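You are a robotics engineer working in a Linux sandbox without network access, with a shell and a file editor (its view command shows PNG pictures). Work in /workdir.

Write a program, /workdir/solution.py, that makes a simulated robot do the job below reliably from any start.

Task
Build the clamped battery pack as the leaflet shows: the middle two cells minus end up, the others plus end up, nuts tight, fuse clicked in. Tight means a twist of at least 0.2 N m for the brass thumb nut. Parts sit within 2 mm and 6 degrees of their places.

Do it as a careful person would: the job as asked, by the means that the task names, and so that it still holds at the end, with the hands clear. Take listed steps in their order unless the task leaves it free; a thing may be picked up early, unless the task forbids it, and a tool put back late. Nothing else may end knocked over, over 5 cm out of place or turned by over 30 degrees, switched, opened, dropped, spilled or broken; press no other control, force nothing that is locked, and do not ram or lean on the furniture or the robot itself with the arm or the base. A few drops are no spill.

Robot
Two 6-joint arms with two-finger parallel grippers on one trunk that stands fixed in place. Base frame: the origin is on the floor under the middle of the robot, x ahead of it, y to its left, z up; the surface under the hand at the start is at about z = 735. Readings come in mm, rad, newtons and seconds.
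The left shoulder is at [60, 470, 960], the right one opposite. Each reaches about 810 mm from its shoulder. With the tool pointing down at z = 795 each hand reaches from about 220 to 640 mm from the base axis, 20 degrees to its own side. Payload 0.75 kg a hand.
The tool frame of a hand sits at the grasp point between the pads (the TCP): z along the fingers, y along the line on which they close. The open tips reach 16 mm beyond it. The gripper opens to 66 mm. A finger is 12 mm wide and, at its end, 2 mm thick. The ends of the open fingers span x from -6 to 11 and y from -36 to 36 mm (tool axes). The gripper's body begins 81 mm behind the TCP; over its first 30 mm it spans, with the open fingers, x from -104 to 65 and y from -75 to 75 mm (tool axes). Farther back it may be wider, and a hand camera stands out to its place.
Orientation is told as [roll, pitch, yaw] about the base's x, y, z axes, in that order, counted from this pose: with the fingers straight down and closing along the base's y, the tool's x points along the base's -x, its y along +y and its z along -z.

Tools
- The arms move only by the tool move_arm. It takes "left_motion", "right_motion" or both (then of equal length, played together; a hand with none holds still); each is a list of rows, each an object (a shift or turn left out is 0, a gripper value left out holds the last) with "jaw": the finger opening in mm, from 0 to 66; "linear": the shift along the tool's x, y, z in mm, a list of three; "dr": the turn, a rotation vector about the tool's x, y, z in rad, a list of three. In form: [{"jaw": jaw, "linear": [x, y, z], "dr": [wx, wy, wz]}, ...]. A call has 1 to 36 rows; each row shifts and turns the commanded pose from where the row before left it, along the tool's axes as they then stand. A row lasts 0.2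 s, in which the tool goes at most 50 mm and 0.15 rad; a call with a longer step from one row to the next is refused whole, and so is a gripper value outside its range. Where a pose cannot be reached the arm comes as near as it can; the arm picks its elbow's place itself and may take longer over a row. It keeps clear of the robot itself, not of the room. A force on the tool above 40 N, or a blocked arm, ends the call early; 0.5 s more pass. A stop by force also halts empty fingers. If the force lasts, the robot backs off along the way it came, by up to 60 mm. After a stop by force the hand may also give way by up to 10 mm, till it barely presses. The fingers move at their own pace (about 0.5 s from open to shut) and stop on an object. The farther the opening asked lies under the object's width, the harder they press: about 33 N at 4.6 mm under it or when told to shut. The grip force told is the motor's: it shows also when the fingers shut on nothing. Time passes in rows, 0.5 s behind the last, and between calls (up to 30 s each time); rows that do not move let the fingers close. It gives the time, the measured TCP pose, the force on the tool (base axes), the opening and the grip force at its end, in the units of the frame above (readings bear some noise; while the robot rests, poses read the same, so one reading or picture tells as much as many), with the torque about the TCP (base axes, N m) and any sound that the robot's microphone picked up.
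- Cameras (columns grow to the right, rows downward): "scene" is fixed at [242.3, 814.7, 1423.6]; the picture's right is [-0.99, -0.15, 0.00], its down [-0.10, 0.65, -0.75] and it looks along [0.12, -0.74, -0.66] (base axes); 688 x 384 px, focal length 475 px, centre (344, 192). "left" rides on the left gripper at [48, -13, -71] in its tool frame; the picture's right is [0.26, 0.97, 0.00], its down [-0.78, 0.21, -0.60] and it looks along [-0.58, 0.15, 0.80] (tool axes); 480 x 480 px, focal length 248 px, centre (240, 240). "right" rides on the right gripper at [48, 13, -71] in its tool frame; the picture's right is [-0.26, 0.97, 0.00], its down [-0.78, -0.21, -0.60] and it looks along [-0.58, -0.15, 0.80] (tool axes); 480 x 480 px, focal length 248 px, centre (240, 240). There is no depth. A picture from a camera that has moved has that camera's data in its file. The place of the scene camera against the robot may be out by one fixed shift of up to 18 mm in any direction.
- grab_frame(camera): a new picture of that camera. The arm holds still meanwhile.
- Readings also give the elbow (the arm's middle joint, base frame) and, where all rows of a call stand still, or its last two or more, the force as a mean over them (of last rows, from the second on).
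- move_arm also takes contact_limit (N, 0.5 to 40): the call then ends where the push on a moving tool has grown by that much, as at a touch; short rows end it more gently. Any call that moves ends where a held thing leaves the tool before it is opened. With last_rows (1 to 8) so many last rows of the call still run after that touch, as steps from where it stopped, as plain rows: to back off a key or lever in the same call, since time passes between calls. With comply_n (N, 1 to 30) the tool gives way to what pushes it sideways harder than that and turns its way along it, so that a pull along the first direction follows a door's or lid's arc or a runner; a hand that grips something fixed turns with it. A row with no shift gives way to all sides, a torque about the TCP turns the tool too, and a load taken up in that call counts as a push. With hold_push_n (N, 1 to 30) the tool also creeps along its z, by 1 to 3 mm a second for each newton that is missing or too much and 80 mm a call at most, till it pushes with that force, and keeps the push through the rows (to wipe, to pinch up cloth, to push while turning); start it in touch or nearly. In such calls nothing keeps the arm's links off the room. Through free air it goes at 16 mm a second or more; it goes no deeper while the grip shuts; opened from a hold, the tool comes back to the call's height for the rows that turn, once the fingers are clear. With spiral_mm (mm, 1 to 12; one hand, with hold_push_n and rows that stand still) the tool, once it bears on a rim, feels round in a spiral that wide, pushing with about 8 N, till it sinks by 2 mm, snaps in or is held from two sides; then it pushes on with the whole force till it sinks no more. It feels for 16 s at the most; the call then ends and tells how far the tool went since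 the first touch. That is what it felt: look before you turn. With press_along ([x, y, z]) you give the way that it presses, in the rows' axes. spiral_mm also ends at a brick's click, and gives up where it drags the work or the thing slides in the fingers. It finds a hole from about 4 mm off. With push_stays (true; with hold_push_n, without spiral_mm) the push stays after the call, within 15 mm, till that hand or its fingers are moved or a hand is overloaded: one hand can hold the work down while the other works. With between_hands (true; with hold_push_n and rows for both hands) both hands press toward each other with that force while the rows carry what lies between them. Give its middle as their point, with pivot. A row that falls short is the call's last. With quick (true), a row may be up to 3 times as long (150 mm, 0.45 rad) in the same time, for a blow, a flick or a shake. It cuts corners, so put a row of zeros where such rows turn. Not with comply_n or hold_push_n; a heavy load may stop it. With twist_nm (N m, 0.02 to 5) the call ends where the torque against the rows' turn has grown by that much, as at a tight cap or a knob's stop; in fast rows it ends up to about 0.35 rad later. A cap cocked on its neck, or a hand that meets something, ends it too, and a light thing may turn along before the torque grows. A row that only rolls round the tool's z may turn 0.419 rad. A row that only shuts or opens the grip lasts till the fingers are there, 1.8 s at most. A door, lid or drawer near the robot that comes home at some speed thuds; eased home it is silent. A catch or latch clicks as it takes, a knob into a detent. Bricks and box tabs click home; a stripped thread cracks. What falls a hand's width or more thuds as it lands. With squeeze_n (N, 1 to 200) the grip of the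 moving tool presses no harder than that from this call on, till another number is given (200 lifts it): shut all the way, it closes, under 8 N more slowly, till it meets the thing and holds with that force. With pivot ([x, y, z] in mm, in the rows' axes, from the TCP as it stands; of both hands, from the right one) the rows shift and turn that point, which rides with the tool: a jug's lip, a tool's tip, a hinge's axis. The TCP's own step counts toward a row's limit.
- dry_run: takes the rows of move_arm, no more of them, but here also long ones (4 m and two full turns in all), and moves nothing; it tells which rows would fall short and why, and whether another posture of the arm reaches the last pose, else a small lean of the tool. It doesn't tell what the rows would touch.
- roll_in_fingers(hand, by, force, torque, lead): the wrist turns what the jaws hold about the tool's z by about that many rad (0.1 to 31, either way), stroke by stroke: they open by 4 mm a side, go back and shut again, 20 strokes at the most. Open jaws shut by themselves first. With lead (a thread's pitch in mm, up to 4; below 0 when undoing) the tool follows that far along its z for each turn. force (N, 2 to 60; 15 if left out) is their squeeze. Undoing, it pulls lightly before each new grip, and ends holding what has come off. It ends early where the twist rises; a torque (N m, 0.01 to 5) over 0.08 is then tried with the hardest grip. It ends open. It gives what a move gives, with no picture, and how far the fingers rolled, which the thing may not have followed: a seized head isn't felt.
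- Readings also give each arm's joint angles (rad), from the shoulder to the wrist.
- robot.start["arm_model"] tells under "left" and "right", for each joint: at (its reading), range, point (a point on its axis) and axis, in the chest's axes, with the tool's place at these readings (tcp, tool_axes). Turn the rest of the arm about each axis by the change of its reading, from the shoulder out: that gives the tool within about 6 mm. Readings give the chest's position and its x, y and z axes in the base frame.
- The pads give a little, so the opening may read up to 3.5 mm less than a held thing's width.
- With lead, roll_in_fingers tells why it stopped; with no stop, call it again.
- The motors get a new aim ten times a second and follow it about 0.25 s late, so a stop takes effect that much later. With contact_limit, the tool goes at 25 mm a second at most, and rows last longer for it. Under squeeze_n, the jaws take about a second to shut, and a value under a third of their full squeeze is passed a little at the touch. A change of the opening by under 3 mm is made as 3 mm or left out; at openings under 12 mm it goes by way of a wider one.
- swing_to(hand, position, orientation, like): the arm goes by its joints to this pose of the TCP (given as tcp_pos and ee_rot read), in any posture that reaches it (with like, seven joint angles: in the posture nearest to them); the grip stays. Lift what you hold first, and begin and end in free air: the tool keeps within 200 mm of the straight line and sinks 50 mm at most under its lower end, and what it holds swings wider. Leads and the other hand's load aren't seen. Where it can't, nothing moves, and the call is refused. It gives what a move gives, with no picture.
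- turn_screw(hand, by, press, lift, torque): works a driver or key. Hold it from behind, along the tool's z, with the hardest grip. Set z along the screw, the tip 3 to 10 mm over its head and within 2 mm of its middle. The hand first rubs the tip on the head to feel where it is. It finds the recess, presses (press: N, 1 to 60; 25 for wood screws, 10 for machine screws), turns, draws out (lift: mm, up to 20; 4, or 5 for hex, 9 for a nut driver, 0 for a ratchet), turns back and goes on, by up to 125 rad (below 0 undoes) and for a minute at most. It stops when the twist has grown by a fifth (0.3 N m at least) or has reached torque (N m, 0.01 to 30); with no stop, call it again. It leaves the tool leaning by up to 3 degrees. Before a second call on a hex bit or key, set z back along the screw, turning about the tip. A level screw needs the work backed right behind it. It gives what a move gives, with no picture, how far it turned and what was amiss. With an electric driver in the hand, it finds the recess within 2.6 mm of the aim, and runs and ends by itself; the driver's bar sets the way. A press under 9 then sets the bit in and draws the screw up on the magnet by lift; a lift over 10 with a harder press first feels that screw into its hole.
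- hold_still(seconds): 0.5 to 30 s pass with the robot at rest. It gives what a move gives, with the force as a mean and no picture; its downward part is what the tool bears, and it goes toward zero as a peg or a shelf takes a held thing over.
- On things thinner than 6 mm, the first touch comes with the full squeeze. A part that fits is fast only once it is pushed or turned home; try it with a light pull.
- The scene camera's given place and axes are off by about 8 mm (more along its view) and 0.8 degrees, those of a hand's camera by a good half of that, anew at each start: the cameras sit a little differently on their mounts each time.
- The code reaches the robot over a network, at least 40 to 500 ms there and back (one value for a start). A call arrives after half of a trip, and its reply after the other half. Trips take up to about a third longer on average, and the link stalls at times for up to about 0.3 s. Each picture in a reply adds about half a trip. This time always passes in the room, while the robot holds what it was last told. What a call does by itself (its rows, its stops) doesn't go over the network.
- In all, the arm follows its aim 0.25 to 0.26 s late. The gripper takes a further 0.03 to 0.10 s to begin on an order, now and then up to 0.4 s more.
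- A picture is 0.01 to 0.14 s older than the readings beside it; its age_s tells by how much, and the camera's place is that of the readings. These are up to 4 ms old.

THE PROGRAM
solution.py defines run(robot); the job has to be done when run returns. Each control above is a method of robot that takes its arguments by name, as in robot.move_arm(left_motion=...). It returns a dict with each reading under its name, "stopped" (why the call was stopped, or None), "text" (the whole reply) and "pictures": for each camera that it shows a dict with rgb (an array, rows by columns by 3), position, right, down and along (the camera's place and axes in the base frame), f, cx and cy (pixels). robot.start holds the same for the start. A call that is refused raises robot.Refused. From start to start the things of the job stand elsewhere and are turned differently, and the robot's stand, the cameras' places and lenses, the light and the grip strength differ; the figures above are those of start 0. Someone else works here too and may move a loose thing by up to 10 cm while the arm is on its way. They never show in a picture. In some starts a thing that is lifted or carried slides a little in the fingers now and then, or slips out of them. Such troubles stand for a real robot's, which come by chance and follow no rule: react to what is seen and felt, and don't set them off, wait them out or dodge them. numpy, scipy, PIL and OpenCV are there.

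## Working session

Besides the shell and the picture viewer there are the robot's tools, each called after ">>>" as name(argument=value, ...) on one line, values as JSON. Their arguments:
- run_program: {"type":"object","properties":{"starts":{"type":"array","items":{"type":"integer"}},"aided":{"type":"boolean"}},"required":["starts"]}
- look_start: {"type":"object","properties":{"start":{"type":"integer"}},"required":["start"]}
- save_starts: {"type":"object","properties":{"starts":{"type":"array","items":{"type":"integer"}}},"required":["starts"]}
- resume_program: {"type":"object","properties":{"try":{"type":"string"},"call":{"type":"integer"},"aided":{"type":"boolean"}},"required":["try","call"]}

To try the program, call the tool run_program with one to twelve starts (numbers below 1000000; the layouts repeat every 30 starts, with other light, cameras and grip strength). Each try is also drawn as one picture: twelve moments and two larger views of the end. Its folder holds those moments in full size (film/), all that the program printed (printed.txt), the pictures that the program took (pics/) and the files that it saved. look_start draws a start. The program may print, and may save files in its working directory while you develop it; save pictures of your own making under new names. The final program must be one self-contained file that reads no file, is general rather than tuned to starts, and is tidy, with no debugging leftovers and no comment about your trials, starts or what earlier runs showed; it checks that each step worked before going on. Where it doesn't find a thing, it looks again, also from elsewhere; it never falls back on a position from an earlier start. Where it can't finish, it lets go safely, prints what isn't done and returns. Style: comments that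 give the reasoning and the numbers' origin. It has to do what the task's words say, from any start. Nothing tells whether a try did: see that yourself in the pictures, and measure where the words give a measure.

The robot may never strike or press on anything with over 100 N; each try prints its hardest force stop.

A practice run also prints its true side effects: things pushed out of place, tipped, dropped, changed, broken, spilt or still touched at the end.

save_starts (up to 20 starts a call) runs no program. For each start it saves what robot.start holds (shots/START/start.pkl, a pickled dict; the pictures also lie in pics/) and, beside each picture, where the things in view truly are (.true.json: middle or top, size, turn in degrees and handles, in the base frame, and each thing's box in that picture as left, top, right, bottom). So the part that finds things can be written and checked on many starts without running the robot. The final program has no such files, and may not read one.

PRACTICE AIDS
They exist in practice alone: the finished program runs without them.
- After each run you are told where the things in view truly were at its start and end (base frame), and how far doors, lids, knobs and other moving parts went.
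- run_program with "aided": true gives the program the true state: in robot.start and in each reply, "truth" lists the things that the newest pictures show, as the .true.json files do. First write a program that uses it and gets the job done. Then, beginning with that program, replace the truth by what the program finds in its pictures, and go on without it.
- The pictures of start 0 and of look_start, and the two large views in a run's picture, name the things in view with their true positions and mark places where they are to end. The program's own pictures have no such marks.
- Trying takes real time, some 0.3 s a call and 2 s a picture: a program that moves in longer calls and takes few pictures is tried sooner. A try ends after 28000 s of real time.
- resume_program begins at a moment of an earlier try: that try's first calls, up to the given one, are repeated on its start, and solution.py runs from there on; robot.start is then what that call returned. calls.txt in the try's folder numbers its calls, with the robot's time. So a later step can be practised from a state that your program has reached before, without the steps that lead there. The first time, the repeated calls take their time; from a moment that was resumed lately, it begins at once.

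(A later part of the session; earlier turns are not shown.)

View /workdir/runs/017_start7/film.png

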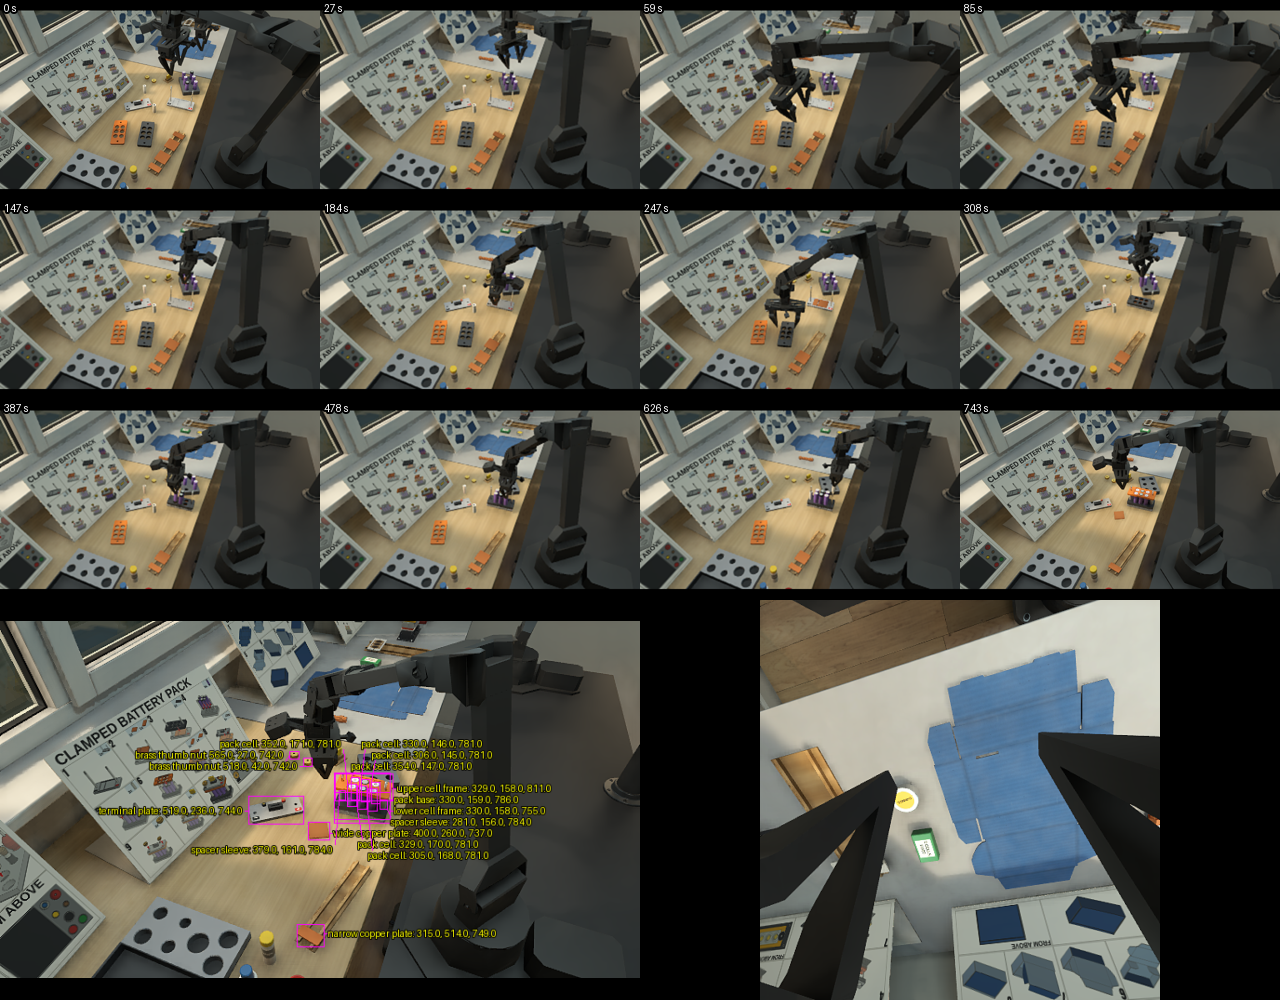

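```bash
cd /workdir && ls && wc -l src/*.py p_dev.py
```

```text
build.py
cal010.pkl
col.pkl
dev.json
dev0.py
ed.py
fits006.pkl
fits007.pkl
fits009.pkl
fr.py
head.py
kin0.py
lay.py
lg.py
lib.py
m1.py
m10.py
m11.py
m12.py
m13.py
m14.py
m15.py
m16.py
m17.py
m18.py
m19.py
m2.py
m20.py
m21.py
m22.py
m23.py
m24.py
m25.py
m26.py
m27.py
m28.py
m29.py
m3.py
m30.py
m31.py
m4.py
m5.py
m6.py
m7.py
m8.py
m9.py
mont.py
mounts010.pkl
p_dev.py
p_exp.py
p_pulse.py
p_round.py
p_survey.py
pics
plot.py
rec.py
rp.py
runs
sc.py
shots
solution.py
src
start0
t1.py
t2.py
t3.py
t4.py
t5.py
t6.py
t7.py
t8.py
tri.py
v
vis0.py
   81 src/a_geom.py
  200 src/b_arm.py
  258 src/c_shapes.py
  339 src/d_vision.py
  186 src/e_world.py
  236 src/f_plan.py
  396 src/g_steps.py
   86 p_dev.py
 1782 total
```

```bash
cd /workdir && cat src/g_steps.py
```

```text
# ---------------------------------------------------------------------------
# The job.
# ---------------------------------------------------------------------------
class Task:
    """One part to build in: its seat in the pack, and the height over that at which it must be lined up."""

    def __init__(self, words, shape, seat, gate, on_rods=False):
        self.words, self.shape, self.seat, self.gate, self.on_rods = words, shape, seat, gate, on_rods
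        self.bottom = carry(seat, shape.skin)[:, 2].min()
        self.rise = max(gate + 32, ROD_TOP + 22 - self.bottom)       # from here up it is clear of the pack

    def takes(self, thing):
        """Whether this loose thing will do.  A cell is not turned over: two of the six stand minus end up."""
        return thing.shape is self.shape and thing.seat is None and thing.pose[2, 2] * self.seat[2, 2] > -0.5


# The leaflet's steps.  Each seat's height is the sum of the parts under it.
TASKS = [
    Task('narrow plate into the base', NARROW, flat(-24, 0, 8), 2),
    Task('wide plate into the base', WIDE, flat(12, 0, 8), 2),
    Task('lower frame', LOWER, flat(0, 0, 12), 90, True),
    *(Task('cell, minus end up', CELL, flat(x, y, 12) @ END_OVER_END, 12) for x, y in SLOTS if x == 0),
    *(Task('cell, plus end up', CELL, flat(x, y, 12), 12) for x, y in SLOTS if x != 0),
    *(Task('sleeve', SLEEVE, flat(x, 0, 24), 78, True) for x in (-ROD_X, ROD_X)),
    Task('upper frame', UPPER, flat(0, 0, 70), 32, True),
    Task('wide plate into the upper frame', WIDE, flat(-12, 0, 77), 2),
    Task('narrow plate into the upper frame', NARROW, flat(24, 0, 77), 2),
    Task('terminal plate', TERMINAL, flat(0, 0, 81), 21, True),
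    *(Task('nut', NUT, flat(x, 0, 89), 13, True) for x in (-ROD_X, ROD_X)),
    Task('fuse', FUSE, flat(0, 0, 90), 10),
]
# How far a thing may sit from where it is believed to in the fingers: along x, along z, and turned about y.
AS_TAKEN = (1.7, 0.7, 0.015)       # it still stands at its known height
AS_CARRIED = (0.3, 3.3, 0.09)      # it can have slid down or tipped
# Where a part that does not go in is tried next: again at the middle, then on two rings round it.
SEARCH = [(0, 0), (0, 0), *circle(0.9)[::3], *circle(1.7)[1::2]]


def looking(x, y, z, yaw, lean):
    """Hand pose whose camera looks toward `yaw`, with the fingers leaning that way; angles in degrees."""
    return pose((x, y, z), rot(Z * yaw * DEG) @ rot(-Y * lean * DEG) @ POINT_DOWN)


PARKED = {'left': looking(310, 470, 980, 0, -10), 'right': looking(310, -470, 980, 0, -10)}
# These cover the bench from two sides at least, and vary every joint for the sake of the calibration.
SURVEY = {'left': [(300, 400, 950, 0, -10), (470, 380, 940, -10, -10), (440, 150, 940, -25, -8), (290, 130, 950, -20, -10),
                   (380, 90, 930, 50, -5), (400, 250, 930, -110, 0), (520, 120, 930, -50, 12)],
          'right': [(300, -260, 950, 0, -10), (420, -100, 940, 20, 0), (290, -40, 950, 15, -8), (340, -40, 930, 95, 0),
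                    (370, 40, 920, 60, 18), (480, -30, 920, 45, 18), (400, -100, 920, -45, 0)]}


class Job:
    def __init__(self, robot):
        self.robot = robot
        self.arms = [Arm(robot, 'left'), Arm(robot, 'right')]
        self.world = World(self.arms)
        self.built = []          # the things in the pack, from the base up
        self.pack = None         # the pack's pose

    # ----- moving and looking -----

    def look(self, arm):
        if arm.held:
            arm.held.pose = arm.hand @ arm.held.grip
        return View(self.robot.grab_frame(camera=arm.side)['pictures'][arm.side], arm)

    def travel(self, arm, hand, jaw=None):
        """Go to a pose by a clear way, with the other arm parked."""
        for other in self.arms:
            if other is not arm and norm((other.hand - PARKED[other.side])[:3, 3]) > 40:
                other.follow(route(self.world, other, PARKED[other.side]))
        if jaw is not None and abs(jaw - arm.jaw) < 1:
            jaw = None
        if not arm.follow(route(self.world, arm, hand), jaw=jaw):
            raise Trouble(f'the {arm.side} arm was stopped on its way')

    def survey(self):
        """Learn where the cameras and the hands truly are, and find all the parts."""
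        world, views = self.world, []
        for arm in self.arms:
            arm.jump(arm.joints_for(PARKED[arm.side]))
        for arm in self.arms:
            self.travel(arm, looking(*SURVEY[arm.side][0]))
            fingers = []
            for jaw in (20, 35, 50):
                arm.grip(jaw)
                fingers.append(self.look(arm))
            arm.mount = find_mount(fingers, arm.sign)
            own = []
            for place in SURVEY[arm.side]:
                self.travel(arm, looking(*place), WIDEST)
                own.append(self.look(arm))
            arm.wood = find_wood(own)
            views += own
        world.find_bearings(views)
        for shape in COUNTS:
            world.discover(shape, views)
            if shape in (TERMINAL, CELL, FUSE):
                world.calibrate()
        world.chart(views)
        for shape in world.missing():
            self.search(shape, [thing.middle for thing in world.all(shape)][:1])

    def views_of(self, point, count=2):
        """Pictures of a point on the bench from 170 mm off, from sides as different as can be had."""
        point = np.append(point[:2], TABLE)
        hands = np.array([looking(*point, *angles) @ pose((20, 0, -170)) for angles in grid(range(0, 360, 30), [0, 15, 30])])
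        arm = min(self.arms, key=lambda arm: np.sort(strain(arm, hands))[4])
        costs, points = strain(arm, hands), np.vstack([self.world.solids(None), self.world.relief])
        costs += [(30 - room(arm, hand, WIDEST, points)) / 3 for hand in hands]
        views = []
        while len(views) < count and costs.min() < np.inf:
            hand = hands[costs.argmin()]
            self.travel(arm, hand, WIDEST)
            views.append(self.look(arm))
            costs += 3 * (1 + hands[:, :3, 0] @ hand[:3, 0]) ** 2
        return views

    def search(self, shape, likely):
        """Look for missing things of a shape: round the likely points first, then all over the bench."""
        points = list(grid([340, 520], [-220, -40, 140, 320]))
        if likely:
            points.sort(key=lambda point: norm(point - likely[0][:2]))
        for point in likely + points:
            views = self.views_of(point)
            for usual in (True, False):
                if shape in self.world.missing():
                    self.world.discover(shape, views, usual)
            if shape not in self.world.missing():
                return
        raise Trouble(f'a {shape.name} is nowhere to be seen')

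    def find_again(self, thing):
        self.world.touch(thing)
        self.world.things.remove(thing)
        self.search(thing.shape, [thing.middle])

    # ----- taking and setting down -----

    def pick(self, thing, move):
        """Take a thing as planned.  Tells whether it did; if not, what is known of the thing has changed."""
        arm, world, planned = move.arm, self.world, thing.pose
        skew = inv(planned) @ move.start
        jaw = opening(move.width + 20 * norm(rotvec(skew)))
        self.travel(arm, move.start @ move.grip @ pose(-Z * HOVER), jaw)
        view = self.look(arm)
        fit = world.sight(view, thing, 8, sink=1.5)
        if not good(fit, 0.7, 0.25):
            self.find_again(thing)
            return False
        thing.pose = levelled(fit.pose, planned)
        if world.orient(thing, [view]):
            return False
        if thing in world.stays and norm((thing.pose - planned)[:3, 3]) < 4:
            thing.fits.append(fit)
            world.calibrate()
        world.touch(thing)
        thing.pose = pose(fit.pose[:3, 3], levelled(fit.pose, planned)[:3, :3])
        hand = thing.pose @ skew @ move.grip
        arm.land(hand, 1.5, 0.6 if thing.shape in (NARROW, WIDE) else 1.2, -hand[:3, 2] * 10)
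        arm.grip(0)
        if not -4.5 < arm.jaw - move.width < 2:       # the pads give by up to 3.5 mm
            arm.grip(jaw)
            arm.line(hand @ pose(-Z * HOVER))
            return False
        # Closing has centred the thing between the fingers and squared it to them.
        off = unstep(inv(hand) @ arm.hand) * (1, 0, 1, 0, 1, 0)
        arm.held, thing.grip = thing, inv(move.grip @ step(off))
        self.check_held(self.look(arm), AS_TAKEN)
        arm.line(drawn_in(arm, pose(Z * 30) @ arm.hand))
        return True

    def check_held(self, view, doubt=AS_CARRIED):
        """Measure anew how the thing sits in the fingers."""
        arm, thing = view.arm, view.arm.held
        fit = view.sight_held(thing.shape, thing.grip, doubt, self.world.blockers(thing, thing.pose))
        if not good(fit, 0.55, 0.1):
            raise Trouble(f'the {thing.shape.name} is not in the fingers as it was')
        thing.pose, thing.grip = fit.pose, inv(arm.hand) @ fit.pose

    def let_go(self, arm):
        """Open the fingers as far as the neighbours allow."""
        thing, hand = arm.held, arm.hand
        points = self.world.solids(thing)
        points = points[points[:, 2] > hand[2, 3] + 1.5]
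        jaws = [opening(arm.jaw + 1.5, play) for play in (20, 14, 9, PLACE_PLAY)]
        thing.pose, thing.grip, arm.held = hand @ thing.grip, None, None
        arm.grip(next((jaw for jaw in jaws if room(arm, hand, jaw, points) > 3), jaws[-1]))

    def set_down(self, thing, move):
        """Stand the held thing on the bench, and see that it stands there."""
        arm = move.arm
        self.travel(arm, drawn_in(arm, pose(Z * 35) @ move.end @ inv(thing.grip)))
        self.check_held(self.look(arm))
        hand = move.end @ inv(thing.grip)
        arm.line(pose(Z * 8) @ hand)
        arm.line(pose(-Z * 2) @ hand, 3)
        self.let_go(arm)
        thing.pose = levelled(thing.pose, move.end)
        arm.line(hand @ pose(-Z * HOVER))
        fit = self.world.sight(self.look(arm), thing, 6)
        if good(fit, 0.7, 0.25):
            thing.pose, thing.fits = levelled(fit.pose, move.end), [fit]
            self.world.stays.append(thing)
        else:
            self.find_again(thing)

    # ----- the pack -----

    def move_pack(self, pack):
        self.pack = pack
        for thing in self.built:
            thing.pose = pack @ thing.seat

    @property
    def deck(self):
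        """The uppermost big part in the pack, which is what shows best of it."""
        return [thing for thing in self.built if thing.shape in SLABS][-1]

    def sight_pack(self, view, task, span=None):
        """Measure the pack's pose: afresh within `span` mm, or else as a small correction."""
        world, deck = self.world, self.deck
        blockers = world.blockers(deck, deck.pose)
        if span:
            fit = world.sight(view, deck, span, sink=1.5)
        else:
            fit = view.refine(deck.shape, deck.pose, spread(0.7, (0.003, 0.003, 0.006)), blockers)
        if not good(fit, 0.65, 0.15):
            return False
        self.move_pack(fit.pose @ inv(deck.seat))
        if task.on_rods and deck.shape is not BASE:      # the frames have 0.6 mm of play on the rods
            blockers = [(thing.shape, thing.pose) for thing in self.built[1:] + [view.arm.held] if thing]
            fit = view.refine(RODS, self.pack, spread((0.5, 0.5, 0.2), (0.001, 0.001, 0.008)), blockers)
            if good(fit, 0.5, 0.02):
                self.move_pack(fit.pose)
        return True

    def vantage(self, view, hand):
        """A pose near this one from which the pack shows well past the fingers and what they hold."""
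        arm, deck = view.arm, self.deck
        mount = inv(arm.hand) @ view.camera

        def worth(at):
            camera = inv(at @ mount)
            others = [(thing.shape, camera @ thing.pose) for thing in self.built if thing is not deck]
            others.append((arm.held.shape, inv(mount) @ arm.held.grip))
            weights = view.outline(deck.shape, camera @ deck.pose, others)[3]
            return min(weights.sum(), 220) - 0.6 * norm((at - hand)[:3, 3]) if arm.reaches(at, 0.02) else -np.inf

        across = [-90, -60, -30, 0, 30, 60, 90]
        return max(pose(grid(across, across, [0])) @ hand, key=worth)

    def aim(self, arm, task, span=None):
        """See in one picture how the thing is held and where the pack stands."""
        view = self.look(arm)
        self.check_held(view)
        return self.sight_pack(view, task, span)

    def miss(self, thing, at=None):
        """How far a thing's middle is from its seat, in the pack's axes."""
        return carry(inv(self.pack) @ (thing.pose if at is None else at), thing.shape.middle) - carry(thing.seat, thing.shape.middle)

    def build_in(self, task, thing, move):
        """Bring the held thing to its seat and let go of it there."""
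        arm = move.arm
        thing.seat = inv(self.pack) @ move.end

        def over(height, aside=(0, 0)):
            """The hand's pose that holds the thing so high over its seat.  A plate levels itself as it drops."""
            grip = pose(thing.grip[:3, 3], inv(move.grip)[:3, :3]) if task.shape in PLATES else thing.grip
            return self.pack @ pose((*aside, height)) @ thing.seat @ inv(grip)

        view = self.look(arm)
        self.check_held(view)
        self.travel(arm, self.vantage(view, drawn_in(arm, over(task.rise))))
        if not self.aim(arm, task, 8):
            raise Trouble('the pack is not where it was')
        arm.line(drawn_in(arm, over(task.rise)), 15)
        arm.line(over(task.gate + 30))
        self.aim(arm, task)
        if task.shape in PLATES:
            self.lay(arm, task, over)
        elif task.shape is NUT:
            self.screw_on(arm, task, over)
        else:
            self.insert(arm, task, over)
            if task.shape is FUSE:
                self.click_in(arm, task, over)
            self.let_go(arm)
        arm.line(pose(Z * 45) @ arm.hand, 6)
        view = self.look(arm)
        self.sight_pack(view, task, 4)
        fit = view.sight(thing.shape, self.pack @ thing.seat, 3, 2.5, 0.03, self.world.blockers(thing, thing.pose))
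        self.check_seated(task, thing, fit)
        self.built.append(thing)
        self.move_pack(self.pack)
        arm.line(drawn_in(arm, pose(Z * max(0, TABLE + ROD_TOP + 25 - arm.hand[2, 3])) @ arm.hand))

    def check_seated(self, task, thing, fit):
        pass

    def lay(self, arm, task, over):
        """Let a plate drop the last few mm into its pocket, which has 1 mm of play all round.

        Touching the ridge with it would drag the light base along.
        """
        plate = arm.held
        for _ in range(4):
            for _ in range(4):
                arm.land(over(4.5), 0.45, 1.5, tries=6)
                self.aim(arm, task)
                if np.abs(self.miss(plate)[:2]).max() < 0.5:
                    break
            grip = plate.grip
            self.let_go(arm)
            view = self.look(arm)
            self.sight_pack(view, task, 3)
            fit = view.sight(plate.shape, self.pack @ plate.seat, 3, 0.15, 0.003, self.world.blockers(plate, plate.pose))
            self.check_seated(task, plate, fit)
            if not good(fit, 0.5, 0.3):
                break
            if np.abs(self.miss(plate, fit.pose)[:2]).max() < 0.85:
                return
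            # It lies with one edge on the ridge.  Take it again, with the fingertips just over that.
            plate.pose, plate.grip = pose(Z) @ fit.pose, grip
            arm.land(over(1.3, self.miss(plate)[:2]), 1.5, 0.6)
            arm.grip(0)
            arm.held, plate.grip = plate, pose((*(inv(arm.hand) @ plate.pose)[:3, 3] * (1, 0, 1),), grip[:3, :3])
            self.check_held(self.look(arm), (1.7, 1.0, 0.05))
        raise Trouble(f'the {plate.shape.name} does not lie in its pocket')

    def insert(self, arm, task, over):
        """Lower the held thing into its hole or over the rods.  Where it is stopped, lift it and try beside."""
        for aside in SEARCH:
            arm.land(over(task.gate + 3, aside), 0.7, 2)
            if self.sink(arm, task, lambda height: over(height, aside)):
                return
            self.look(arm)
            arm.line(over(task.gate + 8), 6)
            self.aim(arm, task)
        raise Trouble(f'the {task.shape.name} does not go in')

    def sink(self, arm, task, over):
        """Go down to the seat in stages, so that a jam builds up no more than about 15 N.  Tells whether it got there."""
        levels = np.r_[task.gate - 5, np.linspace(task.gate - 9, -1, int(task.gate / 9) + 1)]
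        for level in levels:
            arm.line(over(level), 3.5)
            short = (arm.hand - over(max(level, 0)))[2, 3]
            # The arm bends under a load, so its readings show only part of the way that it falls short.
            if short + max(arm.force[2] - 4, 0) / 3 * (level > 2) > 3:
                return False
            if level == levels[0] and task.shape in SLABS:       # stopped on one rod only, it tips in the fingers
                self.check_held(self.look(arm))
                if angle_between(arm.held.pose[:3, 2], self.pack[:3, 2]) > 3 * DEG:
                    return False
        return True

    def choose(self, task):
        """A thing for a task, a move for it, and whether that ends in the pack or on the way there."""
        seat = self.pack @ task.seat
        things = [thing for thing in self.world.things if task.takes(thing)]
        options = [(thing, plan_move(self.world, thing, thing.pose, seat, task.gate + 30), True) for thing in things]
        if min((move.cost for _, move, _ in options if move), default=np.inf) > RELAY_COST + 3:
            thing = min(things, key=lambda thing: norm(thing.middle - seat[:3, 3]))
            for skew in (0, 20 * DEG, -20 * DEG):
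                if not skew or not any(move for _, move, _ in options):
                    options.append((thing, plan_relay(self.world, thing, seat, task.gate + 30, skew), False))
        options = [option for option in options if option[1]]
        if not options:
            raise Trouble(f'no hand can take the {task.shape.name}')
        return min(options, key=lambda option: option[1].cost)

    def do(self, task):
        for _ in range(6):
            thing, move, final = self.choose(task)
            if self.pick(thing, move):
                if final:
                    return self.build_in(task, thing, move)
                self.set_down(thing, move)
        raise Trouble(f'the {task.shape.name} could not be built in')

    def place_base(self):
        for _ in range(4):
            base = self.world.all(BASE)[0]
            move = plan_site(self.world, base, TASKS)
            if move and self.pick(base, move):
                self.set_down(base, move)
                move = None
            if not move:
                base = self.world.all(BASE)[0]
                self.world.touch(base)
                base.seat, self.built, self.pack = pose(), [base], base.pose
                return
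        raise Trouble('the base could not be moved within reach')
```

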